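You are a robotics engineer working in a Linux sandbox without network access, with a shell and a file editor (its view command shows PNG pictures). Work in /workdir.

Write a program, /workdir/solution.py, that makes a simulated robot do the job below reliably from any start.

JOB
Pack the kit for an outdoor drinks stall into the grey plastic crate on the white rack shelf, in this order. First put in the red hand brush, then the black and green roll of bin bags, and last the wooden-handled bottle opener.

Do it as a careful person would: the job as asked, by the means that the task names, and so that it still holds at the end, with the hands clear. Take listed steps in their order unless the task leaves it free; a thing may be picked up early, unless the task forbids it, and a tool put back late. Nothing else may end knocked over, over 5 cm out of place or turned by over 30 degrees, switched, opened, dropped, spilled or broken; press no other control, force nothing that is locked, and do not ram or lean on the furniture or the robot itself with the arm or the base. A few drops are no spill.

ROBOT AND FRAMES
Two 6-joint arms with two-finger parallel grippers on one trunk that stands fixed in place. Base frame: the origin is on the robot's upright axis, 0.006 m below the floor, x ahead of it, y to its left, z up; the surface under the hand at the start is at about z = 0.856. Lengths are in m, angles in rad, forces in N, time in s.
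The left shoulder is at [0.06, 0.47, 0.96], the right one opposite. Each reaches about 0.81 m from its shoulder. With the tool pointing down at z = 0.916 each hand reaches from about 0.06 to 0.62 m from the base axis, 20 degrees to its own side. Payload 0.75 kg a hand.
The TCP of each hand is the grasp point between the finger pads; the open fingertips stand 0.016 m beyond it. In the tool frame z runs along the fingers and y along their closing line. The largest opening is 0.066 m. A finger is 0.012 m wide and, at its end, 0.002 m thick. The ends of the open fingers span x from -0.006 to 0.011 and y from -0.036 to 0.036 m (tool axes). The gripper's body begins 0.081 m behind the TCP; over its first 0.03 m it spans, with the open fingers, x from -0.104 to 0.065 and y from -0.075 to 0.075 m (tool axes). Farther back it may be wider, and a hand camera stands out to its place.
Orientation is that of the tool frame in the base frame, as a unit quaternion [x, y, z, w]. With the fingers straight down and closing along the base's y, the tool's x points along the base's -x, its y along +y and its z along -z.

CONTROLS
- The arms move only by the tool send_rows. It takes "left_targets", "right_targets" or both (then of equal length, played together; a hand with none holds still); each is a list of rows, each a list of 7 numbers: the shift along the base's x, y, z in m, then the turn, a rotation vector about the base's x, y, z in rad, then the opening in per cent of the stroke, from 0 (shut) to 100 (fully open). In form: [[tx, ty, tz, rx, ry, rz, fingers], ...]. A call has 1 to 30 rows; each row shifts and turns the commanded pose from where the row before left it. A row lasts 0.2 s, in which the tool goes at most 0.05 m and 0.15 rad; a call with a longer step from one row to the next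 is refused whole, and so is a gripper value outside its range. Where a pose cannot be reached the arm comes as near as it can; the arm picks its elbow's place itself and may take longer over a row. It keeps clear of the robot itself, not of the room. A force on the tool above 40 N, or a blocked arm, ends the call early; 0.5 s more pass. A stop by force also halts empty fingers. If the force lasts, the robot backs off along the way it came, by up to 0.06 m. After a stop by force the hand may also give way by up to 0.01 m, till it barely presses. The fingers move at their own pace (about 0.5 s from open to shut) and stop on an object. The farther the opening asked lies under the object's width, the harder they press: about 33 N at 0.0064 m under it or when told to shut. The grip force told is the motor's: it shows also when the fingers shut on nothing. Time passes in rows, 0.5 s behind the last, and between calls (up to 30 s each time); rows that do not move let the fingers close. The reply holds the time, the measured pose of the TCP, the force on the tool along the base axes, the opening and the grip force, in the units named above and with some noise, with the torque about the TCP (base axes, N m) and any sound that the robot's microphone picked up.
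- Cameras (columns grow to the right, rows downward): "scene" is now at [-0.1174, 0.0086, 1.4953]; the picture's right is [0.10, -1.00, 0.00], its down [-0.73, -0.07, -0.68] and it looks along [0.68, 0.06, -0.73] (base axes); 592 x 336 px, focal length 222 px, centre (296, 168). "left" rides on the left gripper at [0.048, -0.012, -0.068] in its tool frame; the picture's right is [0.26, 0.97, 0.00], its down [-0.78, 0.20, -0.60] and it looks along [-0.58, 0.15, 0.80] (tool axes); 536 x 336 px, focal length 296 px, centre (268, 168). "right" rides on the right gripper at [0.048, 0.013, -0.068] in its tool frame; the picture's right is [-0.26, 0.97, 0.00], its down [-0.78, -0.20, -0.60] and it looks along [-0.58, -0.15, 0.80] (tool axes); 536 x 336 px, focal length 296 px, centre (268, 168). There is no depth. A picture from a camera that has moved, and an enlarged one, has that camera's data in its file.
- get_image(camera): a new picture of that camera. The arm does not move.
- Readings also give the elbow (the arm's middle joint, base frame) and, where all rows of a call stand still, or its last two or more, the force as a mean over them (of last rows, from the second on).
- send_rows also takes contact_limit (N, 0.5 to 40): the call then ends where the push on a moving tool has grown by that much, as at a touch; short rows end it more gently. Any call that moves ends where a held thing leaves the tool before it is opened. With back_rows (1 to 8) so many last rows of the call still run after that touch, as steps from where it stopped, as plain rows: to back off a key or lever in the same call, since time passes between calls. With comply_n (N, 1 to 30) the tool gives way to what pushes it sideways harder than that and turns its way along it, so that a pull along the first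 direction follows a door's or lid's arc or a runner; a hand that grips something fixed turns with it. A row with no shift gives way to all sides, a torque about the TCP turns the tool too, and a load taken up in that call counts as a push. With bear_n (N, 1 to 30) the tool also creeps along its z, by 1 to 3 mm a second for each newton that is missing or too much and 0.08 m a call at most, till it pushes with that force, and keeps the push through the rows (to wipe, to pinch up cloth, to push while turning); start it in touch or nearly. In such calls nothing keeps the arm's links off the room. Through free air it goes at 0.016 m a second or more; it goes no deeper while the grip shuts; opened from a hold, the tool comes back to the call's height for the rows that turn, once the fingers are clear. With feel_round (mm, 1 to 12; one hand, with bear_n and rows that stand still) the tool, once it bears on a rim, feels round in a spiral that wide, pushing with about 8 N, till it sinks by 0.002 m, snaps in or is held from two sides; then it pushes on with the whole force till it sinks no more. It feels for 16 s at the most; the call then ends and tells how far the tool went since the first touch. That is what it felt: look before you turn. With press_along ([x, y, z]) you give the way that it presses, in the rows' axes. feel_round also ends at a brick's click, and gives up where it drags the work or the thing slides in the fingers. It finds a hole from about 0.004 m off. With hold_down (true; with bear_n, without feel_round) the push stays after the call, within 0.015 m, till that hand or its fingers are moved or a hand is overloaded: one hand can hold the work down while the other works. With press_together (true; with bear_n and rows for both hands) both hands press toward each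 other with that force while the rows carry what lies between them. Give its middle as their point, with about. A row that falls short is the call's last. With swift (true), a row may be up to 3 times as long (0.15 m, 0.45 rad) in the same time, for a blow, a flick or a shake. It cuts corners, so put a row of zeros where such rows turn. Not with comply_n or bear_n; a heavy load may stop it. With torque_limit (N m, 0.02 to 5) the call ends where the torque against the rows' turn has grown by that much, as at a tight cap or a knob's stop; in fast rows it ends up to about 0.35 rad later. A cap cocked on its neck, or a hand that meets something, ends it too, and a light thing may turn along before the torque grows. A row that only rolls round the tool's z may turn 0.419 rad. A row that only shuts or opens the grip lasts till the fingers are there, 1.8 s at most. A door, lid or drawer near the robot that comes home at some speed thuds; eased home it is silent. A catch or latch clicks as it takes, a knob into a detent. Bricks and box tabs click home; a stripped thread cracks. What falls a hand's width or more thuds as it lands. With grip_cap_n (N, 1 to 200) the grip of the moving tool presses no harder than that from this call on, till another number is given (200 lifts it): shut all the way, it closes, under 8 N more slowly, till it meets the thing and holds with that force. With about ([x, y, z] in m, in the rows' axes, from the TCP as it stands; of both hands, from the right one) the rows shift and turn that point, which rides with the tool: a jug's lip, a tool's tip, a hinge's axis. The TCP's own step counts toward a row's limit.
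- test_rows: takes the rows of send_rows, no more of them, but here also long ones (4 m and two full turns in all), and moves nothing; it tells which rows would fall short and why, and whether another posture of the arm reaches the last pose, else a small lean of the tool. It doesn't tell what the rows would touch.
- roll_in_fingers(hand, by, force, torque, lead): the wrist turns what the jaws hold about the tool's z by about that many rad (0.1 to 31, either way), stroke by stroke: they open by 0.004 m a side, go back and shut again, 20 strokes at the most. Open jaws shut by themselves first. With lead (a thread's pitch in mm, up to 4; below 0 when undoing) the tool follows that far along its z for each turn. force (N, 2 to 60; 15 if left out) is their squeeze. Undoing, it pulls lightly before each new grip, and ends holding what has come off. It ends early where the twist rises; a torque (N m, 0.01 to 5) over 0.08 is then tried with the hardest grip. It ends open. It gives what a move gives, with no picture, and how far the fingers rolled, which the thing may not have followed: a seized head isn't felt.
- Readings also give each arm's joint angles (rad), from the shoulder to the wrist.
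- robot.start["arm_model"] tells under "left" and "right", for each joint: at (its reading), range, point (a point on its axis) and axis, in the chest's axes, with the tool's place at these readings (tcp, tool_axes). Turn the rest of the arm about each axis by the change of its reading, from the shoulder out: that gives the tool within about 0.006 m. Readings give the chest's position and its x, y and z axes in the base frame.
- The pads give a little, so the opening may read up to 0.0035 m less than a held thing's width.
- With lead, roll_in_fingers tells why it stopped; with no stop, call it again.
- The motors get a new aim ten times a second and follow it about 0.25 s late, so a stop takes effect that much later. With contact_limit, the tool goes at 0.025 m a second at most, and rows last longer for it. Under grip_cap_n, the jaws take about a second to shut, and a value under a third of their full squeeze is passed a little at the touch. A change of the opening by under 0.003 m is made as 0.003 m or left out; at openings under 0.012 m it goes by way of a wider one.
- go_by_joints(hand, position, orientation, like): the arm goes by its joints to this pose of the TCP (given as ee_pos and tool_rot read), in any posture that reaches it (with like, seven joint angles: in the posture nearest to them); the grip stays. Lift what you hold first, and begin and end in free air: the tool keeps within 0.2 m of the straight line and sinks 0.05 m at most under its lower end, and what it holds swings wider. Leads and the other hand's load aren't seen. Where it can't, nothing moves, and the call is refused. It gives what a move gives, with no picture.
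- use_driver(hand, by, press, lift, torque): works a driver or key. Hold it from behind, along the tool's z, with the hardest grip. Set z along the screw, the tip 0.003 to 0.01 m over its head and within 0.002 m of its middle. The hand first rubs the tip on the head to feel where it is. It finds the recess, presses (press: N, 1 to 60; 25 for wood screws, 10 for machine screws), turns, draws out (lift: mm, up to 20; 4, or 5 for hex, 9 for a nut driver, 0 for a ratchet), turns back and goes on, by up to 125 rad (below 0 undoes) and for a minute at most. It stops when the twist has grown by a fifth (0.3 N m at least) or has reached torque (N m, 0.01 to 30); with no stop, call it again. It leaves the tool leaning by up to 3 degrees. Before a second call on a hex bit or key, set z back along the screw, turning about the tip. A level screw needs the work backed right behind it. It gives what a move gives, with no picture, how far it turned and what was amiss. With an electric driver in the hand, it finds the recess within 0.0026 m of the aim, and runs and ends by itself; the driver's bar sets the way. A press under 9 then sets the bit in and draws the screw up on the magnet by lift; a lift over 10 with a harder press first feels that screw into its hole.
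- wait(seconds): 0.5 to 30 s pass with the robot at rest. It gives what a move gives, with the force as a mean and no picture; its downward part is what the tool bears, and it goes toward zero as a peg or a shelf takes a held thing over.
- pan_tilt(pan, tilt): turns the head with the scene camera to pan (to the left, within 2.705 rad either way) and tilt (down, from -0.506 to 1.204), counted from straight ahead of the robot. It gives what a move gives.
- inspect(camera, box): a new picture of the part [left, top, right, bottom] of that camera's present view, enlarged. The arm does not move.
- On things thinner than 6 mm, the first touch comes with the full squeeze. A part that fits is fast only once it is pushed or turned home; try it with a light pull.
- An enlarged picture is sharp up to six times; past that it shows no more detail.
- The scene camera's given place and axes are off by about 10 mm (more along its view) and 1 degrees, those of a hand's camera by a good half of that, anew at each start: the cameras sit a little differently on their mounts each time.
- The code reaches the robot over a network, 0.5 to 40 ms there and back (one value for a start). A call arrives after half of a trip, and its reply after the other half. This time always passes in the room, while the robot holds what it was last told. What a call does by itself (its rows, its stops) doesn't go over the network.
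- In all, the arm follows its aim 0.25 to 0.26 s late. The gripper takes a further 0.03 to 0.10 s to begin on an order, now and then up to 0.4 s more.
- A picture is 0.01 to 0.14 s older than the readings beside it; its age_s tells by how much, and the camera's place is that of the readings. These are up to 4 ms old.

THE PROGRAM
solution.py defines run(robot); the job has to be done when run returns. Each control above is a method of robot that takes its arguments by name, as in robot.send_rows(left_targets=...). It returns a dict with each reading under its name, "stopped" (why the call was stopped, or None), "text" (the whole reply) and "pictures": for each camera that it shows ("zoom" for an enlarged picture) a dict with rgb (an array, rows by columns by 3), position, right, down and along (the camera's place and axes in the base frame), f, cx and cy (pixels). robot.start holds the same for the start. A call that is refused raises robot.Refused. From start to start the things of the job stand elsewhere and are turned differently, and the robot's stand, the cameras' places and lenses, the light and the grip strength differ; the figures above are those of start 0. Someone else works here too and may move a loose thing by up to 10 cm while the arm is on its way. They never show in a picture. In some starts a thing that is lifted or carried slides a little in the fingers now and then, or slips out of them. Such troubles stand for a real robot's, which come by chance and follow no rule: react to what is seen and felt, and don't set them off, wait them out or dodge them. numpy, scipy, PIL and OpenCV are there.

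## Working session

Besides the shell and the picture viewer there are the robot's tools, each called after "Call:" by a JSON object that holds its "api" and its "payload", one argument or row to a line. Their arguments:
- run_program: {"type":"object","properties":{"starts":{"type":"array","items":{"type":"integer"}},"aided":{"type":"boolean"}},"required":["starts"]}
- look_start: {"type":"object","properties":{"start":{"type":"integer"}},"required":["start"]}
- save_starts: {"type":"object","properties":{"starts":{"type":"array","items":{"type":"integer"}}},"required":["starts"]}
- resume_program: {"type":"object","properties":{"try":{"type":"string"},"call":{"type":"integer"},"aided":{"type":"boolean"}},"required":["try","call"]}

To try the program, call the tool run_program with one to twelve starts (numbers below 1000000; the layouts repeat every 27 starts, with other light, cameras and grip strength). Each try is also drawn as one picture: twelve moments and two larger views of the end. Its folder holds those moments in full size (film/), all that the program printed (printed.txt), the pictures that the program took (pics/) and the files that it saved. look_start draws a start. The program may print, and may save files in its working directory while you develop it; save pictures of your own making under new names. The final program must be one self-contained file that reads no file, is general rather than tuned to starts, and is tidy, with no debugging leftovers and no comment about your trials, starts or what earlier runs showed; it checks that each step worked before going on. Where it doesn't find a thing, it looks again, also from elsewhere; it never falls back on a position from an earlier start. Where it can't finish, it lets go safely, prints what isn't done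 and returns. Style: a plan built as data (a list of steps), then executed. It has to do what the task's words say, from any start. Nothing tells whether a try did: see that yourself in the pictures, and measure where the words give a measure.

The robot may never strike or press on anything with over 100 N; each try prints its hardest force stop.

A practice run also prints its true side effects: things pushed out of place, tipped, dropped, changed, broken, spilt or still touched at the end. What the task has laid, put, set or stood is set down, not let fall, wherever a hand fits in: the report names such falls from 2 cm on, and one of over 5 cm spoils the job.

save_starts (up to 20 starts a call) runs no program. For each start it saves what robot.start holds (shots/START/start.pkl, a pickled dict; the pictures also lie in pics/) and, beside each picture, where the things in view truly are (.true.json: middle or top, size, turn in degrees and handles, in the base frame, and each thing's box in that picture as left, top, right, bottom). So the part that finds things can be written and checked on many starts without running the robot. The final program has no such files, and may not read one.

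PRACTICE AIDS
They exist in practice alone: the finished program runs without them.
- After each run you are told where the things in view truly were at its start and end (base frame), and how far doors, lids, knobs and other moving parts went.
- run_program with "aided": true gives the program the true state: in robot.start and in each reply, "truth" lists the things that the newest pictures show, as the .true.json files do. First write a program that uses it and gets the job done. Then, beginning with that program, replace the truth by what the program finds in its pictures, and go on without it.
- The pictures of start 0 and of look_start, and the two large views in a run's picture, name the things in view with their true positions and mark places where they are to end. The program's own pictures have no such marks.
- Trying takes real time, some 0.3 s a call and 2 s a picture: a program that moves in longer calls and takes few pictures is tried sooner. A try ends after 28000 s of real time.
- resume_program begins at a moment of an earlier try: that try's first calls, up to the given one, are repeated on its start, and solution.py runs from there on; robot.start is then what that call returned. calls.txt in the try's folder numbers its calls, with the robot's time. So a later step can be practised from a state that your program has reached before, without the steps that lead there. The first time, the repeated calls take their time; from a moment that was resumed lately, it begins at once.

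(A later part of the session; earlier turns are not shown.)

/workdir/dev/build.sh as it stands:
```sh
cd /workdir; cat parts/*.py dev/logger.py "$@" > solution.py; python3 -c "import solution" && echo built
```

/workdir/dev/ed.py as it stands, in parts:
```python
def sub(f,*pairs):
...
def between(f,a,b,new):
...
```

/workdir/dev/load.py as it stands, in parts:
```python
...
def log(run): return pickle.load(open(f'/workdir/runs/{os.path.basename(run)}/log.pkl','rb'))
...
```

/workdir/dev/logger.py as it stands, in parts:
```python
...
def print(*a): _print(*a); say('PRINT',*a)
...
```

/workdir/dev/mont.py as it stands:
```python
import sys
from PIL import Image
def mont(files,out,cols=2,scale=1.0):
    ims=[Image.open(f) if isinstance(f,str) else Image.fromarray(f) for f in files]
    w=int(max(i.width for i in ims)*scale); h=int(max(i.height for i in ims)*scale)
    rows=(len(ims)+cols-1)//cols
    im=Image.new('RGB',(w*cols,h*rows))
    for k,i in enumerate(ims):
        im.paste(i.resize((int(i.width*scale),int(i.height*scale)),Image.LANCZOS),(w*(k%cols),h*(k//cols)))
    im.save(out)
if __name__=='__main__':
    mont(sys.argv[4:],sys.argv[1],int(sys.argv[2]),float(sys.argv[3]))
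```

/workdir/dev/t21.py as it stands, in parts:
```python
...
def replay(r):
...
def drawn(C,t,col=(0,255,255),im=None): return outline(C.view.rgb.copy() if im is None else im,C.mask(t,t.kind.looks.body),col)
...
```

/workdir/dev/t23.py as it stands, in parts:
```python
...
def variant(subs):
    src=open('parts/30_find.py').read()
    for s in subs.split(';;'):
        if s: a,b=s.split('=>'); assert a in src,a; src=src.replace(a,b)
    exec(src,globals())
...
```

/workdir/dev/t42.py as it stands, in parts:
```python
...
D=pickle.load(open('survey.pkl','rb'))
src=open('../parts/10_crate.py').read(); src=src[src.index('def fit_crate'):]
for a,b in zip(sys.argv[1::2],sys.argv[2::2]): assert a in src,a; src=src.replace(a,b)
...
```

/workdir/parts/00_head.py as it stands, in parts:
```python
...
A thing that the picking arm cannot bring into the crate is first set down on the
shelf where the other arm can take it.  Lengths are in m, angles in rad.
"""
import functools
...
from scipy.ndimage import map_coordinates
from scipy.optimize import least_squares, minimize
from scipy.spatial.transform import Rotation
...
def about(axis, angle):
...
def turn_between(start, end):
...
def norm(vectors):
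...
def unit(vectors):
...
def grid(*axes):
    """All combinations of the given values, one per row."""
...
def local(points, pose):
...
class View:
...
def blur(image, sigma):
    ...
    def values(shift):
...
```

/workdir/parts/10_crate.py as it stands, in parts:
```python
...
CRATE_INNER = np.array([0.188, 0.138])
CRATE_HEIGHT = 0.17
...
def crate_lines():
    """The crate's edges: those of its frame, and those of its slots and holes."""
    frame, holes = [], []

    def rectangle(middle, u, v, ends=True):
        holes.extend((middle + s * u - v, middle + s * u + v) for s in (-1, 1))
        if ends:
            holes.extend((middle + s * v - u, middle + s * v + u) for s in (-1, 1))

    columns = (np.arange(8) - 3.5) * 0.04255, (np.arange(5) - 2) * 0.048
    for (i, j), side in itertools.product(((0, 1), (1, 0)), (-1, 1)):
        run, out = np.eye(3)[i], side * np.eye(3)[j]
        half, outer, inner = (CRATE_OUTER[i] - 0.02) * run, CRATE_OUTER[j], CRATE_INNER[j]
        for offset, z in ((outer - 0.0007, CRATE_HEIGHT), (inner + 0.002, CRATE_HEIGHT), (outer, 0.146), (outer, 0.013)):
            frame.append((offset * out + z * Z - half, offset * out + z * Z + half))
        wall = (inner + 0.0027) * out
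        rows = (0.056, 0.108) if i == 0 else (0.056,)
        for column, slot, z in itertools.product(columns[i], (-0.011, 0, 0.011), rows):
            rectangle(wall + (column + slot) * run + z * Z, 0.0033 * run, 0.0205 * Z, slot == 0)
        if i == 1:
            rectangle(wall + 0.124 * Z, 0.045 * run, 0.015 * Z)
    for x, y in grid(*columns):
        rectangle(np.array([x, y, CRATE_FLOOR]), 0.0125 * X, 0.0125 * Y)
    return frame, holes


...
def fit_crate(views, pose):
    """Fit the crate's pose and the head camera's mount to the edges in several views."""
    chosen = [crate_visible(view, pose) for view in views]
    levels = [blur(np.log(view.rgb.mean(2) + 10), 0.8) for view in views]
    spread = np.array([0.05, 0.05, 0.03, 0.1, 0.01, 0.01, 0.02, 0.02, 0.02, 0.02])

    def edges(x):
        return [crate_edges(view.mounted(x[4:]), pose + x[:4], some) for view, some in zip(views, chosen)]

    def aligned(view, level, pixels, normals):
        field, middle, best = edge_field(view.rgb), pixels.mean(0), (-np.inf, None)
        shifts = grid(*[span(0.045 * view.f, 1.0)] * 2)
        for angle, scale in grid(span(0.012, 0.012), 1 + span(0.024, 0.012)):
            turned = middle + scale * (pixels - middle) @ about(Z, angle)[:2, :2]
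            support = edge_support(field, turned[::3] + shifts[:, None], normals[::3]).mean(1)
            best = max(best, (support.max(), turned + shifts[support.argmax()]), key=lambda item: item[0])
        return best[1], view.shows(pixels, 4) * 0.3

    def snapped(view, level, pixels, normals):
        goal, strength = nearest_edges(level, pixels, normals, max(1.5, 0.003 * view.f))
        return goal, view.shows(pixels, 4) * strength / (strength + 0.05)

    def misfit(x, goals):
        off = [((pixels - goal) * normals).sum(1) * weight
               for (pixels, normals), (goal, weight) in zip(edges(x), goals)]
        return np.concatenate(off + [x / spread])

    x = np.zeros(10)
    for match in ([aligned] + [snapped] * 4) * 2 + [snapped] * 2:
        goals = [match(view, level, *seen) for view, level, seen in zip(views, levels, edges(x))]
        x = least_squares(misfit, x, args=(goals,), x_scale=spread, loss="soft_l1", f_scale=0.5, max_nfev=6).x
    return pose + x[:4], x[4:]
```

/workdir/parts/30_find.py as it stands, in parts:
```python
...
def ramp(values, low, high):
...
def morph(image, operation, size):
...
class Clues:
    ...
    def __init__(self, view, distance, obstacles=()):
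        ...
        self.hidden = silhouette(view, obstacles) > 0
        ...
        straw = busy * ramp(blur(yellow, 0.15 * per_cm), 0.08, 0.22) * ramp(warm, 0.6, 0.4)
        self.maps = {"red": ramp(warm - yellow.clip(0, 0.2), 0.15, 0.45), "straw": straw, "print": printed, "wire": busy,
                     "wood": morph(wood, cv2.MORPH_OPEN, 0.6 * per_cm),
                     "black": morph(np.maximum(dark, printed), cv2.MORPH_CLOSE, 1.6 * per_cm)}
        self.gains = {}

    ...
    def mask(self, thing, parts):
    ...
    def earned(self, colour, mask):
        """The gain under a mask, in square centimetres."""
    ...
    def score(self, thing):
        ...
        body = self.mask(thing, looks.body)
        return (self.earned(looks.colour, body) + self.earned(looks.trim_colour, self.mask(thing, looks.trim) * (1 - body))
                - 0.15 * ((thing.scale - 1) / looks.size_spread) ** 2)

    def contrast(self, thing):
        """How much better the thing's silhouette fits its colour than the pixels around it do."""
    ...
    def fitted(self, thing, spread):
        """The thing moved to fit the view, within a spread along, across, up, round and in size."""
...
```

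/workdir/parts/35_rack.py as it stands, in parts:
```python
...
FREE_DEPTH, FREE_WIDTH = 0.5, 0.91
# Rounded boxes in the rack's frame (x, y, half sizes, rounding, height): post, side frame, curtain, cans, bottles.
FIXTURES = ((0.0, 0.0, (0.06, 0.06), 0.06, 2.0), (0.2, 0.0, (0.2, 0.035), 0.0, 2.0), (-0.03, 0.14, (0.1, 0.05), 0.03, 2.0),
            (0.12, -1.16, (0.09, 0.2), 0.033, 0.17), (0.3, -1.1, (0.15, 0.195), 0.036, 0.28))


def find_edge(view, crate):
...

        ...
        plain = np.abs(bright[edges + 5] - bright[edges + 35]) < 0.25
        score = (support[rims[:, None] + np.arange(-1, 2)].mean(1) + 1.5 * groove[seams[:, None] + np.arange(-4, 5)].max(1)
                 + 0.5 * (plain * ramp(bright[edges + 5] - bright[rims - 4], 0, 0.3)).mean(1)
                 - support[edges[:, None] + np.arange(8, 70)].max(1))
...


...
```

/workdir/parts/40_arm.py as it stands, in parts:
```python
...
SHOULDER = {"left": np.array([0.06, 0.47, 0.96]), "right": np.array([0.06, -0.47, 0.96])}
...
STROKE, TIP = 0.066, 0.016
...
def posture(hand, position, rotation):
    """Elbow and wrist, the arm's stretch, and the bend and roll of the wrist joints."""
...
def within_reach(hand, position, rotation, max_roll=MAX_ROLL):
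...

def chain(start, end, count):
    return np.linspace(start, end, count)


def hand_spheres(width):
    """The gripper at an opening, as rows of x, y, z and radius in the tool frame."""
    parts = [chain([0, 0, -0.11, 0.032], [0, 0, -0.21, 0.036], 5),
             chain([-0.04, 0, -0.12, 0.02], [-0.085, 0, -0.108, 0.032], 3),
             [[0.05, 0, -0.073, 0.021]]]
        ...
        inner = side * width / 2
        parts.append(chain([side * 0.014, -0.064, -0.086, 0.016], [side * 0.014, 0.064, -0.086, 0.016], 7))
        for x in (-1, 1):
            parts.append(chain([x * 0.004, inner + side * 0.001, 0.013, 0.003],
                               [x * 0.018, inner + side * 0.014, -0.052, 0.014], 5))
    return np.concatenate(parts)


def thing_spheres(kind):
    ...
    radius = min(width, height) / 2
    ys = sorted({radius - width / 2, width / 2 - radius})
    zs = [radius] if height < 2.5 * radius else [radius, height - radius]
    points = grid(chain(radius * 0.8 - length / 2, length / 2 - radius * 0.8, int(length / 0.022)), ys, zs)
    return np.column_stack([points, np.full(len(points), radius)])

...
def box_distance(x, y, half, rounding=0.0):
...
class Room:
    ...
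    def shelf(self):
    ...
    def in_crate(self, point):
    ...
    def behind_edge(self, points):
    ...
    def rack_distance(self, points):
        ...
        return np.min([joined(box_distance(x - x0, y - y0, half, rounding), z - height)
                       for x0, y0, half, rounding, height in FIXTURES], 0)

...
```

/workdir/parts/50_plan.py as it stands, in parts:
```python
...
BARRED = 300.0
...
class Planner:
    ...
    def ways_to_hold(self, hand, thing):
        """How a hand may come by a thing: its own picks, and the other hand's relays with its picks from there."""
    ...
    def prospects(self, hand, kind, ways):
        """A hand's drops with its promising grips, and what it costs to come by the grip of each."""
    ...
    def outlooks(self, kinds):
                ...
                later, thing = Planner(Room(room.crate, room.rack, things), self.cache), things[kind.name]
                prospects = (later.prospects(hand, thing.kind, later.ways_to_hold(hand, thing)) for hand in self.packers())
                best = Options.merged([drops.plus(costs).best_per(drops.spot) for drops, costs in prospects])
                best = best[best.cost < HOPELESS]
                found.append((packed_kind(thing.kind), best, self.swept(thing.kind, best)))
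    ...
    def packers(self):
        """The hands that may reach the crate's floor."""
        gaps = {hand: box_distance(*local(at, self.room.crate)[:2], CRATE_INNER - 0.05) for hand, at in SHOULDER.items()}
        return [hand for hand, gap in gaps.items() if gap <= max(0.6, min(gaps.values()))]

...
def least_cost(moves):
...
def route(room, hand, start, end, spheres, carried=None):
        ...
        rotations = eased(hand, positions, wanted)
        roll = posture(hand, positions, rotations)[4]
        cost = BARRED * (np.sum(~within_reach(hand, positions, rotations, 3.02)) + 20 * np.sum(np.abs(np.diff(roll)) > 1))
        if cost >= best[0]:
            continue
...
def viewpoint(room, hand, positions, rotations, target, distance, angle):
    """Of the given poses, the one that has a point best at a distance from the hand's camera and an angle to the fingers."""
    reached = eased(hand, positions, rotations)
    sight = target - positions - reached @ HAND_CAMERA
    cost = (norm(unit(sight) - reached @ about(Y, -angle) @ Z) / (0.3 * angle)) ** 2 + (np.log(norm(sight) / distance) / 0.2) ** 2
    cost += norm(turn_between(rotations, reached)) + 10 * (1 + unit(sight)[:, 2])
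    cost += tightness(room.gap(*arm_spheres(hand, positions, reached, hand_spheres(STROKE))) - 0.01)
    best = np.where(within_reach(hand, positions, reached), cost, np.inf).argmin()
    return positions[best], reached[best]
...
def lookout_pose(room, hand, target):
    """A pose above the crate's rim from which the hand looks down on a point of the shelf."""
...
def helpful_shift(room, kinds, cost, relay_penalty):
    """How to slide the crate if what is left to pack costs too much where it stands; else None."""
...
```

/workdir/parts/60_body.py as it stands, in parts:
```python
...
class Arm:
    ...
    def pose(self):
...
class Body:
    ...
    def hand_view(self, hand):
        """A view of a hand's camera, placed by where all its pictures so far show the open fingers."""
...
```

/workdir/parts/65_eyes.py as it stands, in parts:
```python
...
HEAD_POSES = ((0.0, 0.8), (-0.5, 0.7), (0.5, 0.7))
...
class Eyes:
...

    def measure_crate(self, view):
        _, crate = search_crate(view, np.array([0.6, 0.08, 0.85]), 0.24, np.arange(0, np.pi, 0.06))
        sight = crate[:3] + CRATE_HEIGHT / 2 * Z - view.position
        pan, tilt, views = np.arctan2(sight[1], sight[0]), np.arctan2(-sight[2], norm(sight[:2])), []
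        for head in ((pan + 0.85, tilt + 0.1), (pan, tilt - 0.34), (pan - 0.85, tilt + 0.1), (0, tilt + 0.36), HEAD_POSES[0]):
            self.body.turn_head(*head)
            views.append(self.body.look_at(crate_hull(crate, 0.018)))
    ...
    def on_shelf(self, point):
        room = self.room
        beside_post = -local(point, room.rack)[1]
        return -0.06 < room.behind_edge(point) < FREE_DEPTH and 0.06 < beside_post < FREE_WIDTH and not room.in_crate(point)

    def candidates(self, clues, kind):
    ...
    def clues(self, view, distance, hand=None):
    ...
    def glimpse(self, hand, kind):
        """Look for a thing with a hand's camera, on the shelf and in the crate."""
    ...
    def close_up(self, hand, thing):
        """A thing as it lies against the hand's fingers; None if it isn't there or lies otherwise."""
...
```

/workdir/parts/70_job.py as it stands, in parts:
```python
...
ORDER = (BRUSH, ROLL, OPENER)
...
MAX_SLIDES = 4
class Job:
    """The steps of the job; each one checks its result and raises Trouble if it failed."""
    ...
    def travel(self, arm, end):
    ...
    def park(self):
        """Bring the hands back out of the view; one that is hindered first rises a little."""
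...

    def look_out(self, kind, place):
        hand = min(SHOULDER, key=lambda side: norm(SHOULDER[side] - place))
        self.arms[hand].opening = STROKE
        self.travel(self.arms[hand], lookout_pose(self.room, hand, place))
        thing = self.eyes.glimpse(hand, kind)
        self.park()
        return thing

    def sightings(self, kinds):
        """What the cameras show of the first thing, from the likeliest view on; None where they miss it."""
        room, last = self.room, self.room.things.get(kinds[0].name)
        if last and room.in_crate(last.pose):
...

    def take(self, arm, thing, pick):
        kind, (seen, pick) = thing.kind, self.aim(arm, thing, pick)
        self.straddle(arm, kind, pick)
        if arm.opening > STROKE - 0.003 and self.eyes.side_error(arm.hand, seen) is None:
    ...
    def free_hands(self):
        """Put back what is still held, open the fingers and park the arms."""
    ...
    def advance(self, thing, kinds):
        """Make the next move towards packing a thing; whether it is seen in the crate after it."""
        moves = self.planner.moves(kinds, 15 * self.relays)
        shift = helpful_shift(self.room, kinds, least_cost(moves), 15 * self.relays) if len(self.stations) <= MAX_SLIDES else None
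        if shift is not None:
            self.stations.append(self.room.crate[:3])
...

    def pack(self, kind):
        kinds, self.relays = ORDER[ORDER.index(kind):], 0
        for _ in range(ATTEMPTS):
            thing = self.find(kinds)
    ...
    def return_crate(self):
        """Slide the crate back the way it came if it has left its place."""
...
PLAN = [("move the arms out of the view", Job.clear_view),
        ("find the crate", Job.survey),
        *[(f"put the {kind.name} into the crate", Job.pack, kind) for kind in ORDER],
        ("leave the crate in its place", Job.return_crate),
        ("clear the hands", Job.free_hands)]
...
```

```bash
cd /workdir && ls runs/019_start148 && cat runs/019_start148/printed.txt && cat runs/019_start148/out.txt | head -20; cat dev/show.py; cat dev/t37.py; cat dev/t38.py
```

```text
calls.txt
film
film.png
log.pkl
out.txt
pics
printed.txt
solution.py
start.pkl
Looking again: stopped in row 10 (left hand): the held thing left the tool; the commanded pose is now the measured one
The brush, the bin bags and the opener are in the crate.
SURVEY [-0 -1 2] [500 466 844 95]
  eye L[1 -3]-0 k0/0
t=18 hand brush left crate cost 0/21 pitch 0 lean 0.00 -0.65 exp [30 0 16] from [281 189 844 5163] to [642 126 856 1510]
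  eye C[-3 -1]-3 k0/0
  eye S4
  eye S1
   lifted rel [26 -5 17] tilt 0 foot [41] w [36]
  STOPPED t=68 stopped in row 10 (left hand): the held thing left the tool; the comma [('[601 158 1116]', '0.586', array([ 16.3, -12.1,  10.4]))]
  TEXT heard: thud
PRINT Looking again: stopped in row 10 (left hand): the held thing left the tool; the commanded pose is now the measured one
   down rel [71 152 194] tilt 90 foot [12] w [0]
  eye G[43 26]-4 k1/90
  eye L[3 -2]1
t=85 roll of bin bags right relay cost 0/54 pitch -30 lean 0.00 0.00 exp [1 -0 2] from [564 -247 844 9277] to [320 150 844 4320]
  eye C[-1 19]-3
  eye S2
  eye S1
   lifted rel [2 9 3] tilt 7 foot [34] w [49]
  touch 22(-1) 18(2) 13(4) 8(2) 4(4) 2(5) 2(7) 2(11) 2(2) str 0.576 err [-1 0 2]
   down rel [-8 11 11] tilt 7 foot [-2] w [49]
from load import *
L=log(sys.argv[1]); I=[i for i,e in enumerate(L) if any(t in e['tag'] for t in sys.argv[2].split(','))]
I=eval('I['+sys.argv[3]+']') if len(sys.argv)>3 else I; print([(i,L[i]['tag'][:12]) for i in I])
mont([raw(L[i]).rgb for i in I],sys.argv[4] if len(sys.argv)>4 else '/tmp/a.png',4,.65)
from load import *
for r in sys.argv[1:]:
    try: L=log(r)
    except Exception: continue
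    for a,b in zip(L,L[1:]):
        if not b['tag'].startswith(('close_up','side_error')): continue
        n=b['tag'].partition(' ')[2]
        for m in (n,'order crate'):
          if m in a['truth'] and m in b['truth']:
            d=np.subtract(b['truth'][m]['centre'],a['truth'][m]['centre'])
            if norm(d)>0.02:
                h=list(b['pics'])[0]; c=np.array(a['truth'][m]['centre'])
                print(r[-6:],m[:5],b['tag'][:14],mm(d),'dyaw',b['truth'][m]['yaw']-a['truth'][m]['yaw'],'dist before %.0f after %.0f'%(1000*norm(a['now'][h+'_ee_pos']-c),1000*norm(b['now'][h+'_ee_pos']-c)))
from t21 import *
res={}; ims=[]
for r in sys.argv[1:]:
    seen=None
    for E,e,tag,n,h in replay(r):
        if tag=='close_up': seen=E.close_up(h,E.room.things[n])
        if tag=='side_error' and seen:
            v=E.body.hand_view(h); C=E.clues(v,norm(seen.middle-v.position),h)
            al=about(Z,seen.pose[3])@X; al*=np.sign(al@E.body.arms[h].pose[1][:,0])
            F=[C.fitted(replace(seen,pose=seen.pose+[*(s*al),0]),(0.03,0.01,0.003,0.05,0)) for s in (0,-.06,.06)]
            sc=[C.score(f)-0.15*(((f.middle-seen.middle)@al)/.03)**2 for f in F]
            w=F[np.argmax(sc)]; d=(w.middle-seen.middle)@al
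            res.setdefault(n,[]).append('%s:%.0f,%.0f'%(r[-3:],1000*(F[0].middle-seen.middle)@al,1000*d))
            if abs(d)>.025: ims+=[drawn(C,seen,(255,0,255),drawn(C,w)),drawn(C,w,im=np.repeat((C.maps[w.kind.looks.colour]*255).astype(np.uint8)[...,None],3,2))]
for n in res: print(n,' '.join(res[n]))
mont(ims[:36],'/tmp/a.png',6,.5)
```

```bash
cd /workdir/dev && export OMP_NUM_THREADS=1 OPENBLAS_NUM_THREADS=1 && python3 t37.py ../runs/019* ; cat t21.py; cat load.py; grep -n -B3 -A3 SNONE ../runs/019_start142/out.txt | cut -c1-170 | head -50
```

```text
art143 bottl side_error bot [30 0 0] dyaw 0.0 dist before 100 after 61
art146 roll  close_up roll  [-30 -42 0] dyaw 0.0 dist before 630 after 114
art149 roll  close_up roll  [-36 -42 0] dyaw -3.0 dist before 375 after 108
from t18 import *
def replay(r):
    L=log(r); B=FB(L); E=Eyes(B)
    for i,e in enumerate(L):
        if not e['room']: continue
        B.at(e); B.mount=dict(e['mount']); B.finger_support=dict.fromkeys(SHOULDER,9); m=e['room']; E.room=Room(m['crate'],m['rack'] if 'rack' in m else rack_pose(m['pillars'][0][0],m['crate'][2],m['edge'])); B.first_view=raw(L[0])
        for n,(sz,gp,p) in m['things'].items():
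            k=min(WAYS_OF_LYING[n],key=lambda k:norm(np.subtract(k.grip_points[0],gp[0]))); E.room.things[n]=Thing(k,p.copy(),e['truth'][n]['size'][0]/.14 if n==OPENER.name and n in e['truth'] else 1)
        tag,_,n=e['tag'].partition(' '); yield E,e,tag,n,list(e['pics'])[0]
def drawn(C,t,col=(0,255,255),im=None): return outline(C.view.rgb.copy() if im is None else im,C.mask(t,t.kind.looks.body),col)
if __name__=='__main__':
  ims=[]
  for r in sys.argv[2:]:
    for E,e,tag,n,h in replay(r):
        if sys.argv[1] not in n: continue
        if tag=='close_up':
            t0=E.room.things[n]; t=E.close_up(h,t0) or t0; v=E.body.hand_view(h); C=E.clues(v,norm(t0.middle-v.position),h)
        elif tag=='examined' and e['truth']:
            t0=Thing(K[n],tpose(e,n)); t=E.examined(t0) or t0; v=E.body.look_at(0); C=E.clues(v,norm(t0.middle-v.position))
        else: continue
        ims+=[drawn(C,t0,(255,0,255),drawn(C,t)),drawn(C,t,im=np.repeat((C.maps[t.kind.looks.colour]*255).astype(np.uint8)[...,None],3,2))]
  mont(ims[:24],'/tmp/a.png',6,.44)
import glob,pickle,json,sys,time,os
sys.path.insert(0,'/workdir/dev')
for f in sorted(glob.glob('/workdir/parts/[0-6]*.py')): exec(compile(open(f).read(),f,'exec'))
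from mont import mont
np.set_printoptions(precision=3,suppress=True,linewidth=200)
NAMES={'brush':'hand brush','roll':'roll of bin bags','opener':'bottle opener','crate':'order crate'}
def true_thing(s,n):
    for k in range(s%27,40,27):
        for t in json.load(open(f'/workdir/shots/{k}/pics/000_scene.true.json'))['things']:
            if t['name']==NAMES.get(n,n): return t
def true_pose(s,n):
    t=true_thing(s,n); return np.array([*t['centre'][:2],true_thing(s,'crate')['foot_top_z'][0],np.radians(t['yaw'])])
def perr(p,t,per=np.pi): return np.round(np.r_[(p[:3]-t[:3])*1000,np.degrees(wrap(p[3]-t[3],per))],1)
def start(s): return pickle.load(open(f'/workdir/shots/{s}/start.pkl','rb'))
def dots(im,px,col,r=0):
    for u in px.reshape(-1,2):
        if abs(u).max()<5000: cv2.circle(im,(int(round(u[0])),int(round(u[1]))),r,col,-1)
    return im
def log(run): return pickle.load(open(f'/workdir/runs/{os.path.basename(run)}/log.pkl','rb'))
def tpose(e,n):
    t=e['truth'][NAMES.get(n,n)]; return np.array([*t['centre'][:2],e['truth']['order crate']['foot_top_z'][0],np.radians(t['yaw'])])
def raw(e): return View.of(list(e['pics'].values())[0])
def mm(v): return '['+' '.join('%.0f'%(1000*x) for x in np.ravel(v))+']'
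20-t=154 roll of bin bags left crate cost 1/11 pitch 20 lean 0.15 -0.45 exp [1 0 2] from [320 129 863 1188] to [564 48 875 6162]
21-  eye C[7 7]4
22-  eye S10
23:  eye SNONE
24-PRINT Looking again: the roll of bin bags does not lie as it was seen
25-  eye L[-6 2]0
26-t=178 roll of bin bags left crate cost 1/11 pitch 20 lean 0.15 -0.45 exp [1 0 2] from [320 129 863 1188] to [564 48 875 6162]
27-  eye C[7 8]6
28-  eye S12
29:  eye SNONE
30-PRINT Looking again: the roll of bin bags does not lie as it was seen
31-  eye L[-6 2]0
32-t=203 roll of bin bags left crate cost 1/11 pitch 20 lean 0.15 -0.45 exp [1 0 2] from [320 129 863 1188] to [564 48 875 6162]
33-  eye C[6 6]4
34-  eye S10
35:  eye SNONE
36-   lifted rel [7 3 1] tilt 5 foot [39] w [49]
37-  STOPPED t=231 stopped in row 11 (left hand): the held thing left the tool; the comma [('[354 120 1108]', '0.572', array([-1.7,  2.1, -2.1]))]
38-  TEXT heard: thud
```

```bash
cd /workdir/dev && export OMP_NUM_THREADS=1 OPENBLAS_NUM_THREADS=1 && cat > t47.py <<'E'
from t21 import *
ims=[]
for r in sys.argv[1:]:
    seen=None; out=[]
    for E,e,tag,n,h in replay(r):
        if 'roll' not in n: continue
        if tag=='close_up': seen=E.close_up(h,E.room.things[n]); k=0
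        if tag=='side_error' and seen:
            v=E.body.hand_view(h); C=E.clues(v,norm(seen.middle-v.position),h)
            s=C.fitted(seen,(0.004, 0.01, 0.003, 0.05, 0)); ac=about(Z,seen.pose[3])@Y
            er=(s.middle-seen.middle)@ac; s2=C.fitted(seen, (0.03, 0.01, 0.003, 0.05, 0)); sl=norm(s2.middle-seen.middle)
            bad=not(C.contrast(s)>.3 and abs(er)<.02 and sl<.042)
            out.append('%s%.2f/%.0f/%.0f%s'%('ab'[min(k,1)],C.contrast(s),er*1000,sl*1000,'!'*bad))
            if bad: ims+=[drawn(C,seen,(255,0,255),drawn(C,s2)),drawn(C,s,im=np.repeat((C.maps[s.kind.looks.colour]*255).astype(np.uint8)[...,None],3,2))]
            if k==0: seen=replace(seen,pose=seen.pose+[*(er*ac),0])
            k+=1
    print(r[-3:],*out)
mont(ims[:24],'/tmp/a.png',4,.6)
E
python3 t47.py ../runs/019* ../runs/016*
```

```text
142 a0.69/-1/28 b0.88/-3/6 a0.75/-12/17 b0.31/8/13 a0.76/-13/37 b0.26/4/8! a0.74/-12/23 b0.30/9/15 a0.76/-6/38 b0.57/-1/9
143 a0.73/0/12 b0.48/-3/3
144 a0.70/-3/9 b0.68/-2/10 a0.78/-12/15 b0.59/7/12
145 a0.77/2/5 b0.65/1/3
146 a0.73/-1/14 b0.62/-5/9 a0.61/-4/7 b0.36/1/40
147 a0.68/-5/13 b0.76/-0/9 a0.68/2/12 b0.75/2/10 a0.66/-5/12 b0.74/1/48! a0.65/-7/13 b0.72/-0/45! a0.62/-2/8 b0.38/3/4
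148 a0.68/4/26 b0.46/-0/5 a0.55/0/37 b0.72/5/11
149 a0.89/-0/6 b0.83/-1/18 a0.72/-10/11 b0.54/9/10
150 a0.76/-0/2 b0.46/-1/7
151 a0.89/-2/11 b0.76/-4/12 a0.49/-24/24! a0.51/-27/28! a0.68/6/32 b0.74/-8/9
152 a0.77/6/9 b0.77/7/9 a0.90/-1/4 b0.84/2/19
153 a0.58/-2/16 b0.57/-4/22
121 a0.70/-1/26 b0.58/-7/14 a0.62/-0/13 b0.72/-6/11
125 a0.79/4/5 b0.74/-6/15 a0.76/6/9 b0.72/3/6 a0.77/7/12 b0.75/3/6 a0.89/-4/12 b0.69/8/20
126 a0.55/-9/38 b0.31/-1/2
127 a0.66/-6/12 b0.59/-0/4 a0.78/-10/16 b0.81/2/19 a0.71/-3/4 b0.76/4/4
132 a0.68/-2/15 b0.62/0/13 a0.58/-8/29 b0.39/-7/30
133 a0.77/0/7 b0.64/1/15 a0.78/-19/19 b0.48/-0/15
134 a0.60/-4/8 b0.77/1/6 a0.69/-0/29 b0.69/-0/8 a0.71/-0/26 b0.73/0/12
139 a0.82/2/4 b0.41/1/19
```

View /tmp/a.png

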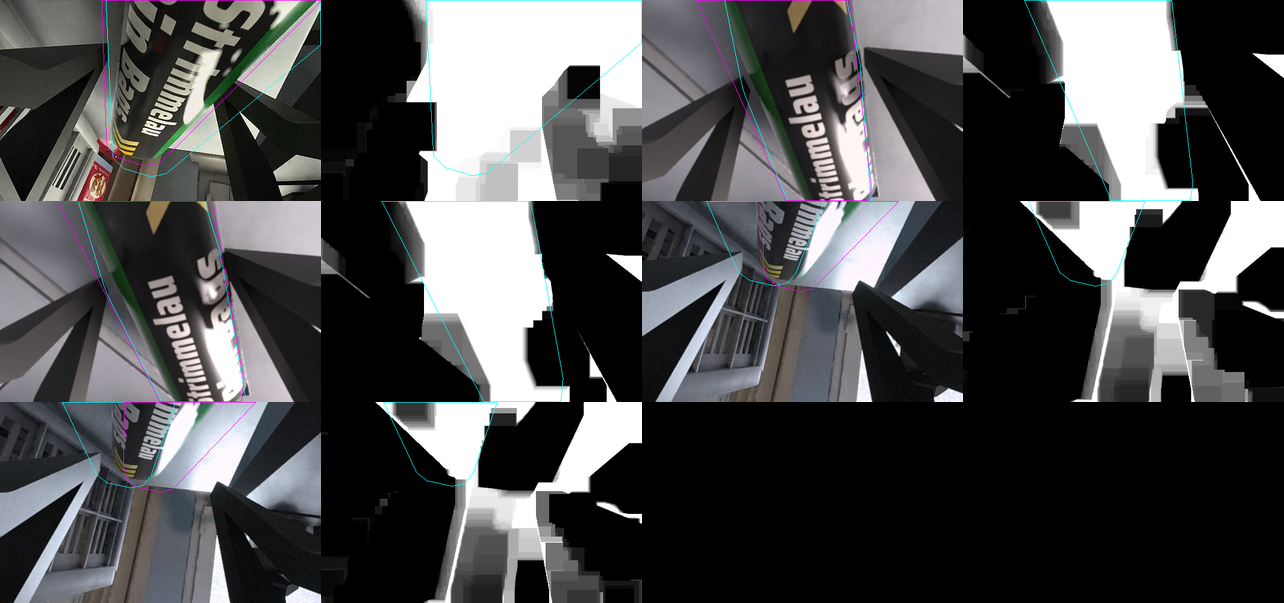

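```bash
cd /workdir && cat dev/ed.py && cat > dev/lint.py <<'E'
import ast,re,glob,collections
src=''.join(open(f).read() for f in sorted(glob.glob('/workdir/parts/*.py')))
t=ast.parse(src); words=collections.Counter(re.findall(r'\w+',src))
for n in ast.walk(t):
    if isinstance(n,(ast.FunctionDef,ast.ClassDef)) and words[n.name]<2: print('unused',n.name)
    if isinstance(n,ast.alias) and words[n.asname or n.name]<2: print('unused import',n.name)
    if isinstance(n,ast.Name) and isinstance(n.ctx,ast.Store) and words[n.id]<2: print('unused name',n.id)
    if isinstance(n,ast.Attribute) and isinstance(n.ctx,ast.Store) and words[n.attr]<2: print('unused attr',n.attr)
    if isinstance(n,ast.FunctionDef):
        loads={x.id for x in ast.walk(n) if isinstance(x,ast.Name) and isinstance(x.ctx,ast.Load)}
        st={x.id for x in ast.walk(n) if isinstance(x,ast.Name) and isinstance(x.ctx,ast.Store)}|{a.arg for a in n.args.args}
        u=st-loads-{'_','self','cls'}
        if u: print('unused local',n.name,u)
for f in sorted(glob.glob('/workdir/parts/*.py')):
    for i,l in enumerate(open(f),1):
        if len(l)>121: print(f[15:],i,len(l)-1,l.strip()[:70])
E
python3 dev/lint.py
```

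```text
def sub(f,*pairs):
    s=open(f).read()
    for a,b in zip(pairs[::2],pairs[1::2]):
        assert s.count(a)==1,(f,a,s.count(a)); s=s.replace(a,b)
    open(f,'w').write(s)
def between(f,a,b,new):
    s=open(f).read(); i=s.index(a); j=s.index(b,i) if b else len(s); open(f,'w').write(s[:i]+new+s[j:])
unused import minimize
unused local aligned {'level'}
unused __getitem__
unused __len__
10_crate.py 24 121 for offset, z in ((outer - 0.0007, CRATE_HEIGHT), (inner + 0.002, CRAT
30_find.py 44 121 self.maps = {"red": ramp(warm - yellow.clip(0, 0.2), 0.15, 0.45), "str
30_find.py 69 123 return (self.earned(looks.colour, body) + self.earned(looks.trim_colou
35_rack.py 11 123 FIXTURES = ((0.0, 0.0, (0.06, 0.06), 0.06, 2.0), (0.2, 0.0, (0.2, 0.03
35_rack.py 32 123 score = (support[rims[:, None] + np.arange(-1, 2)].mean(1) + 1.5 * gro
50_plan.py 228 123 prospects = (later.prospects(hand, thing.kind, later.ways_to_hold(hand
50_plan.py 236 121 gaps = {hand: box_distance(*local(at, self.room.crate)[:2], CRATE_INNE
50_plan.py 328 122 cost = BARRED * (np.sum(~within_reach(hand, positions, rotations, 3.02
50_plan.py 349 125 """Of the given poses, the one that has a point best at a distance fro
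50_plan.py 352 130 cost = (norm(unit(sight) - reached @ about(Y, -angle) @ Z) / (0.3 * an
65_eyes.py 43 126 for head in ((pan + 0.85, tilt + 0.1), (pan, tilt - 0.34), (pan - 0.85
65_eyes.py 70 124 return -0.06 < room.behind_edge(point) < FREE_DEPTH and 0.06 < beside_
70_job.py 208 130 shift = helpful_shift(self.room, kinds, least_cost(moves), 15 * self.r
```

```bash
cd /workdir && cp -r parts /tmp/parts_before_tidy && cat > /tmp/e.py <<'E'
import sys; sys.path.insert(0,'dev')
from ed import *
sub('parts/00_head.py',
'from scipy.optimize import least_squares, minimize','from scipy.optimize import least_squares',
'''shelf where the other arm can take it.  Lengths are in m, angles in rad.
''','''shelf where the other arm can take it.  Where the crate's floor is hard to reach, the
crate is slid closer and put back at the end.  The steps are listed in PLAN, at the
bottom.  Lengths are in m, angles in rad.
''')
sub('parts/10_crate.py',
'''        for offset, z in ((outer - 0.0007, CRATE_HEIGHT), (inner + 0.002, CRATE_HEIGHT), (outer, 0.146), (outer, 0.013)):
''','''        rim = [(outer - 0.0007, CRATE_HEIGHT), (inner + 0.002, CRATE_HEIGHT)]
        for offset, z in rim + [(outer, 0.146), (outer, 0.013)]:
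''',
'''    levels = [blur(np.log(view.rgb.mean(2) + 10), 0.8) for view in views]
''','',
'def aligned(view, level, pixels, normals):','def aligned(view, pixels, normals):',
'''    def snapped(view, level, pixels, normals):
''','''    def snapped(view, pixels, normals):
        level = blur(np.log(view.rgb.mean(2) + 10), 0.8)
''',
'goals = [match(view, level, *seen) for view, level, seen in zip(views, levels, edges(x))]','goals = [match(view, *seen) for view, seen in zip(views, edges(x))]')
sub('parts/30_find.py',
'''        self.maps = {"red": ramp(warm - yellow.clip(0, 0.2), 0.15, 0.45), "straw": straw, "print": printed, "wire": busy,
                     "wood": morph(wood, cv2.MORPH_OPEN, 0.6 * per_cm),
''','''        self.maps = {"straw": straw, "print": printed, "wire": busy,
                     "red": ramp(warm - yellow.clip(0, 0.2), 0.15, 0.45),
                     "wood": morph(wood, cv2.MORPH_OPEN, 0.6 * per_cm),
''',
'''        return (self.earned(looks.colour, body) + self.earned(looks.trim_colour, self.mask(thing, looks.trim) * (1 - body))
''','''        trim = self.mask(thing, looks.trim) * (1 - body)
        return (self.earned(looks.colour, body) + self.earned(looks.trim_colour, trim)
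''')
sub('parts/35_rack.py',
'''# Rounded boxes in the rack's frame (x, y, half sizes, rounding, height): post, side frame, curtain, cans, bottles.
FIXTURES = ((0.0, 0.0, (0.06, 0.06), 0.06, 2.0), (0.2, 0.0, (0.2, 0.035), 0.0, 2.0), (-0.03, 0.14, (0.1, 0.05), 0.03, 2.0),
            (0.12, -1.16, (0.09, 0.2), 0.033, 0.17), (0.3, -1.1, (0.15, 0.195), 0.036, 0.28))
''','''# Rounded boxes to keep out of, in the rack's frame: x, y, half sizes, rounding and height.
FIXTURES = {"post": (0.0, 0.0, (0.06, 0.06), 0.06, 2.0),
            "side frame": (0.2, 0.0, (0.2, 0.035), 0.0, 2.0),
            "curtain": (-0.03, 0.14, (0.1, 0.05), 0.03, 2.0),
            "cans": (0.12, -1.16, (0.09, 0.2), 0.033, 0.17),
            "bottles": (0.3, -1.1, (0.15, 0.195), 0.036, 0.28)}
''',
'''        score = (support[rims[:, None] + np.arange(-1, 2)].mean(1) + 1.5 * groove[seams[:, None] + np.arange(-4, 5)].max(1)
''','''        score = (support[rims[:, None] + np.arange(-1, 2)].mean(1)
                 + 1.5 * groove[seams[:, None] + np.arange(-4, 5)].max(1)
''')
sub('parts/40_arm.py','in FIXTURES], 0)','in FIXTURES.values()], 0)',
'''def chain(start, end, count):
    return np.linspace(start, end, count)


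''','',
'''    parts = [chain([0, 0, -0.11, 0.032], [0, 0, -0.21, 0.036], 5),
             chain([-0.04''','''    parts = [np.linspace([0, 0, -0.11, 0.032], [0, 0, -0.21, 0.036], 5),
             np.linspace([-0.04''',
'parts.append(chain([side * 0.014, -0.064','parts.append(np.linspace([side * 0.014, -0.064',
'''parts.append(chain([x * 0.004, inner + side * 0.001, 0.013, 0.003],
                               [x''','''parts.append(np.linspace([x * 0.004, inner + side * 0.001, 0.013, 0.003],
                                     [x''',
'''    ys = sorted(''','''    xs = np.linspace(-1, 1, int(length / 0.022)) * (length / 2 - 0.8 * radius)
    ys = sorted(''',
'grid(chain(radius * 0.8 - length / 2, length / 2 - radius * 0.8, int(length / 0.022)), ys, zs)','grid(xs, ys, zs)')
sub('parts/50_plan.py',
'''                prospects = (later.prospects(hand, thing.kind, later.ways_to_hold(hand, thing)) for hand in self.packers())
''','''                prospects = (later.prospects(hand, thing.kind, later.ways_to_hold(hand, thing))
                             for hand in self.packers())
''',
'''        gaps = {hand: box_distance(*local(at, self.room.crate)[:2], CRATE_INNER - 0.05) for hand, at in SHOULDER.items()}
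''','''        gaps = {hand: box_distance(*local(shoulder, self.room.crate)[:2], CRATE_INNER - 0.05)
                for hand, shoulder in SHOULDER.items()}
''',
'''        roll = posture(hand, positions, rotations)[4]
        cost = BARRED * (np.sum(~within_reach(hand, positions, rotations, 3.02)) + 20 * np.sum(np.abs(np.diff(roll)) > 1))
''','''        flips = np.abs(np.diff(posture(hand, positions, rotations)[4])) > 1
        cost = BARRED * (np.sum(~within_reach(hand, positions, rotations, 3.02)) + 20 * flips.sum())
''',
'''    """Of the given poses, the one that has a point best at a distance from the hand's camera and an angle to the fingers."""
''','''    """The pose that best puts a target at a distance from the hand's camera and at an angle to the fingers."""
''',
'''    cost = (norm(unit(sight) - reached @ about(Y, -angle) @ Z) / (0.3 * angle)) ** 2 + (np.log(norm(sight) / distance) / 0.2) ** 2
    cost += norm(turn_between(rotations, reached)) + 10 * (1 + unit(sight)[:, 2])
''','''    cost = (norm(unit(sight) - reached @ about(Y, -angle) @ Z) / (0.3 * angle)) ** 2
    cost += (np.log(norm(sight) / distance) / 0.2) ** 2
    cost += norm(turn_between(rotations, reached)) + 10 * (1 + unit(sight)[:, 2])
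''')
sub('parts/65_eyes.py',
'''        for head in ((pan + 0.85, tilt + 0.1), (pan, tilt - 0.34), (pan - 0.85, tilt + 0.1), (0, tilt + 0.36), HEAD_POSES[0]):
''','''        around = [(pan + 0.85, tilt + 0.1), (pan, tilt - 0.34), (pan - 0.85, tilt + 0.1), (0, tilt + 0.36)]
        for head in around + [HEAD_POSES[0]]:
''',
'''        beside_post = -local(point, room.rack)[1]
        return -0.06 < room.behind_edge(point) < FREE_DEPTH and 0.06 < beside_post < FREE_WIDTH and not room.in_crate(point)
''','''        depth, beside_post = room.behind_edge(point), -local(point, room.rack)[1]
        return -0.06 < depth < FREE_DEPTH and 0.06 < beside_post < FREE_WIDTH and not room.in_crate(point)
''',
'''    def measure_crate(self, view):
''','''    def measure_crate(self, view):
        """The crate's pose and the head camera's mount, from views that show the crate in different parts."""
''')
sub('parts/70_job.py',
'''        moves = self.planner.moves(kinds, 15 * self.relays)
        shift = helpful_shift(self.room, kinds, least_cost(moves), 15 * self.relays) if len(self.stations) <= MAX_SLIDES else None
''','''        relay_penalty, may_slide = 15 * self.relays, len(self.stations) <= MAX_SLIDES
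        moves = self.planner.moves(kinds, relay_penalty)
        shift = helpful_shift(self.room, kinds, least_cost(moves), relay_penalty) if may_slide else None
''',
'''    def look_out(self, kind, place):
        hand = min(SHOULDER, key=lambda side: norm(SHOULDER[side] - place))
        self.arms[hand].opening = STROKE
        self.travel(self.arms[hand], lookout_pose(self.room, hand, place))
        thing = self.eyes.glimpse(hand, kind)
        self.park()
''','''    def look_out(self, kind, place):
        """Look for a thing with the nearer hand's camera from above a place."""
        hand, thing = min(SHOULDER, key=lambda side: norm(SHOULDER[side] - place)), None
        self.arms[hand].opening = STROKE
        try:
            self.travel(self.arms[hand], lookout_pose(self.room, hand, place))
            thing = self.eyes.glimpse(hand, kind)
        except Trouble as trouble:
            print(f"Looking elsewhere: {trouble}")
        self.park()
''',
'''    def take(self, arm, thing, pick):
''','''    def take(self, arm, thing, pick):
        """Grip a thing and lift it clear of the shelf."""
''',
'''    def pack(self, kind):
''','''    def pack(self, kind):
        """Find a thing and move it on till it is seen in the crate."""
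''')
E
python3 /tmp/e.py && python3 dev/lint.py; grep -n "chain(" parts/*.py dev/*.py | head; cat dev/t3.py | head -40
```

```text
unused __getitem__
unused __len__
from load import *
SL=os.environ.get("SL")
def true_room(s):
    room=Room(true_pose(s,'crate'),None)
    for n,k in (('brush',BRUSH),('roll',ROLL),('opener',OPENER)): room.things[k.name]=Thing(k,true_pose(s,n))
    cur=true_thing(s,'right curtain') or dict(axis=[1.,0],centre=[.6,.58]); ax=unit(np.array(cur['axis'][:2])); lat=np.array([-ax[1],ax[0]])
    post=np.array(cur['centre'][:2])+0.03*ax-0.133*lat
    room.rack=rack_pose(post,room.shelf,ax); return room
def run(a):
    s,_,seed=str(a).partition('-'); s=int(s); room=true_room(s); pl=Planner(room); out=[]; order=[BRUSH,ROLL,OPENER]; t0=time.time()
    rng=np.random.default_rng([s,int(seed or 0)])
    for i,k in enumerate(order):
      if seed:
        th=room.things[k.name]; b=thing_spheres(k)
        for _ in range(99):
            p=th.pose+[*about(Z,rng.uniform(0,6.3))@X*rng.uniform(.05,.1),rng.uniform(-.3,.3)]
            if room.gap(placed(b[:,:3],p),b[:,3],k.name)>.025 and room.behind_edge(p)>.04 and -local(p[:3],room.rack)[1]>.17: th.pose=p; break
      rc=0
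      for it in range(5):
        mv=pl.moves(order[i:],rc); c=least_cost(mv); sh=helpful_shift(room,order[i:],c,rc) if SL else None
        if sh is not None: out.append('c%.0f S'%c+mm(sh[:2])); room.move_crate(room.crate+[*sh,0]); continue
        if not mv: out.append(k.name+' NONE'+mm(room.things.pop(k.name).pose)); break
        h,p,d=pl.best_move(k.name,mv); rc+=15
        sp=loaded_spheres(k,p.grip); path=route(room,h,raised(p),raised(d),sp,k.name)[1]
        g=room.gap(*arm_spheres(h,*path,sp),k.name).min()
        gd=room.gap(*arm_spheres(h,d.position,d.rotation,hand_spheres(opening(k,False))),k.name); gp=room.gap(*arm_spheres(h,p.position,p.rotation,hand_spheres(opening(k,True))),k.name)
        inc=room.in_crate(d.pose); R=grips_for(k)[1][p.grip]
        out.append(f"{k.name.split()[-1][:2]} {h[0]}{'>' if inc else '~'} c{c:.0f} p{np.degrees(np.arcsin(R[0,2])):.0f} l{abs(np.degrees(np.arcsin(R[2,1]))):.0f}/{np.degrees(d.lean):.0f} g{min(gp,g,gd)*1000:.0f}"+('' if inc else f" e{room.behind_edge(d.pose)*1000:.0f}@{abs(np.degrees(wrap(d.pose[3],np.pi))):.0f}"))
        room.things[k.name]=Thing(packed_kind(k,d.lean) if inc else k,d.pose)
        if inc: break
    print(a,' | '.join(out),f'{time.time()-t0:.0f}s',flush=True)
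if __name__=='__main__':
    from multiprocessing import Pool
    with Pool(2) as P: P.map(run,sys.argv[1:] or range(27),1)
```

```bash
cd /workdir && cat > /tmp/e.py <<'E'
import sys; sys.path.insert(0,'dev')
from ed import *
between('parts/70_job.py','''

PLAN = [''',None,'''
    def give_up(self):
        """Let go of everything safely and leave the crate where it stood."""
        try:
            if self.room:
                self.free_hands()
                self.return_crate()
        except Trouble as trouble:
            print(f"Could not tidy up: {trouble}")


PLAN = [("move the arms out of the view", Job.clear_view),
        ("find the crate", Job.survey),
        *[(f"put the {kind.name} into the crate", Job.pack, kind) for kind in ORDER],
        ("leave the crate in its place", Job.return_crate),
        ("clear the hands", Job.free_hands)]


def run(robot):
    job = Job(robot)
    for number, (_, action, *arguments) in enumerate(PLAN):
        try:
            action(job, *arguments)
        except Exception as problem:
            print(f"Stopped: {problem}. Not done: " + "; ".join(step[0] for step in PLAN[number:]))
            job.give_up()
            return
    print("The brush, the bin bags and the opener are in the crate.")
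''')
E
python3 /tmp/e.py && sh dev/build.sh && python3 -c "import ast;ast.parse(open('solution.py').read())" && tail -50 parts/70_job.py | head -30 && cd dev && OMP_NUM_THREADS=1 python3 t3.py 0 22
```

```text
built
        for _ in range(ATTEMPTS):
            thing = self.find(kinds)
            try:
                packed = self.room.in_crate(thing.pose) or self.advance(thing, kinds)
            except Trouble as trouble:
                print(f"Looking again: {trouble}")
                packed = False
            self.free_hands()
            if packed:
                return
        raise Trouble(f"the {kind.name} is still outside the crate")

    def return_crate(self):
        """Slide the crate back the way it came if it has left its place."""
        self.eyes.crate_moved()
        for station in self.stations[::-1]:
            for _ in range(3):
                if norm(station - self.room.crate[:3]) > 0.025:
                    self.slide_crate(station - self.room.crate[:3])
        del self.stations[1:]
        if norm(self.stations[0] - self.room.crate[:3]) > 0.04:
            raise Trouble("the crate is not back in its place")

    def give_up(self):
        """Let go of everything safely and leave the crate where it stood."""
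        try:
            if self.room:
                self.free_hands()
                self.return_crate()
        except Trouble as trouble:
0 br l> c28 p-10 l9/-49 g11 | ba r~ c17 p0 l0/0 g32 e89@23 | ba l> c9 p-30 l9/9 g17 | op l> c3 p-20 l9/-9 g18 23s
22 br l> c181 p10 l9/-49 g-2 | ba r~ c135 p30 l0/0 g31 e72@45 | ba l> c124 p30 l9/0 g4 | op r~ c282 p-20 l0/0 g40 e72@23 | op r~ c250 p-20 l0/0 g44 e72@23 | op r~ c250 p-20 l0/0 g44 e72@23 | op r~ c250 p-20 l0/0 g44 e72@23 | op r~ c250 p-20 l0/0 g44 e72@23 29s
```

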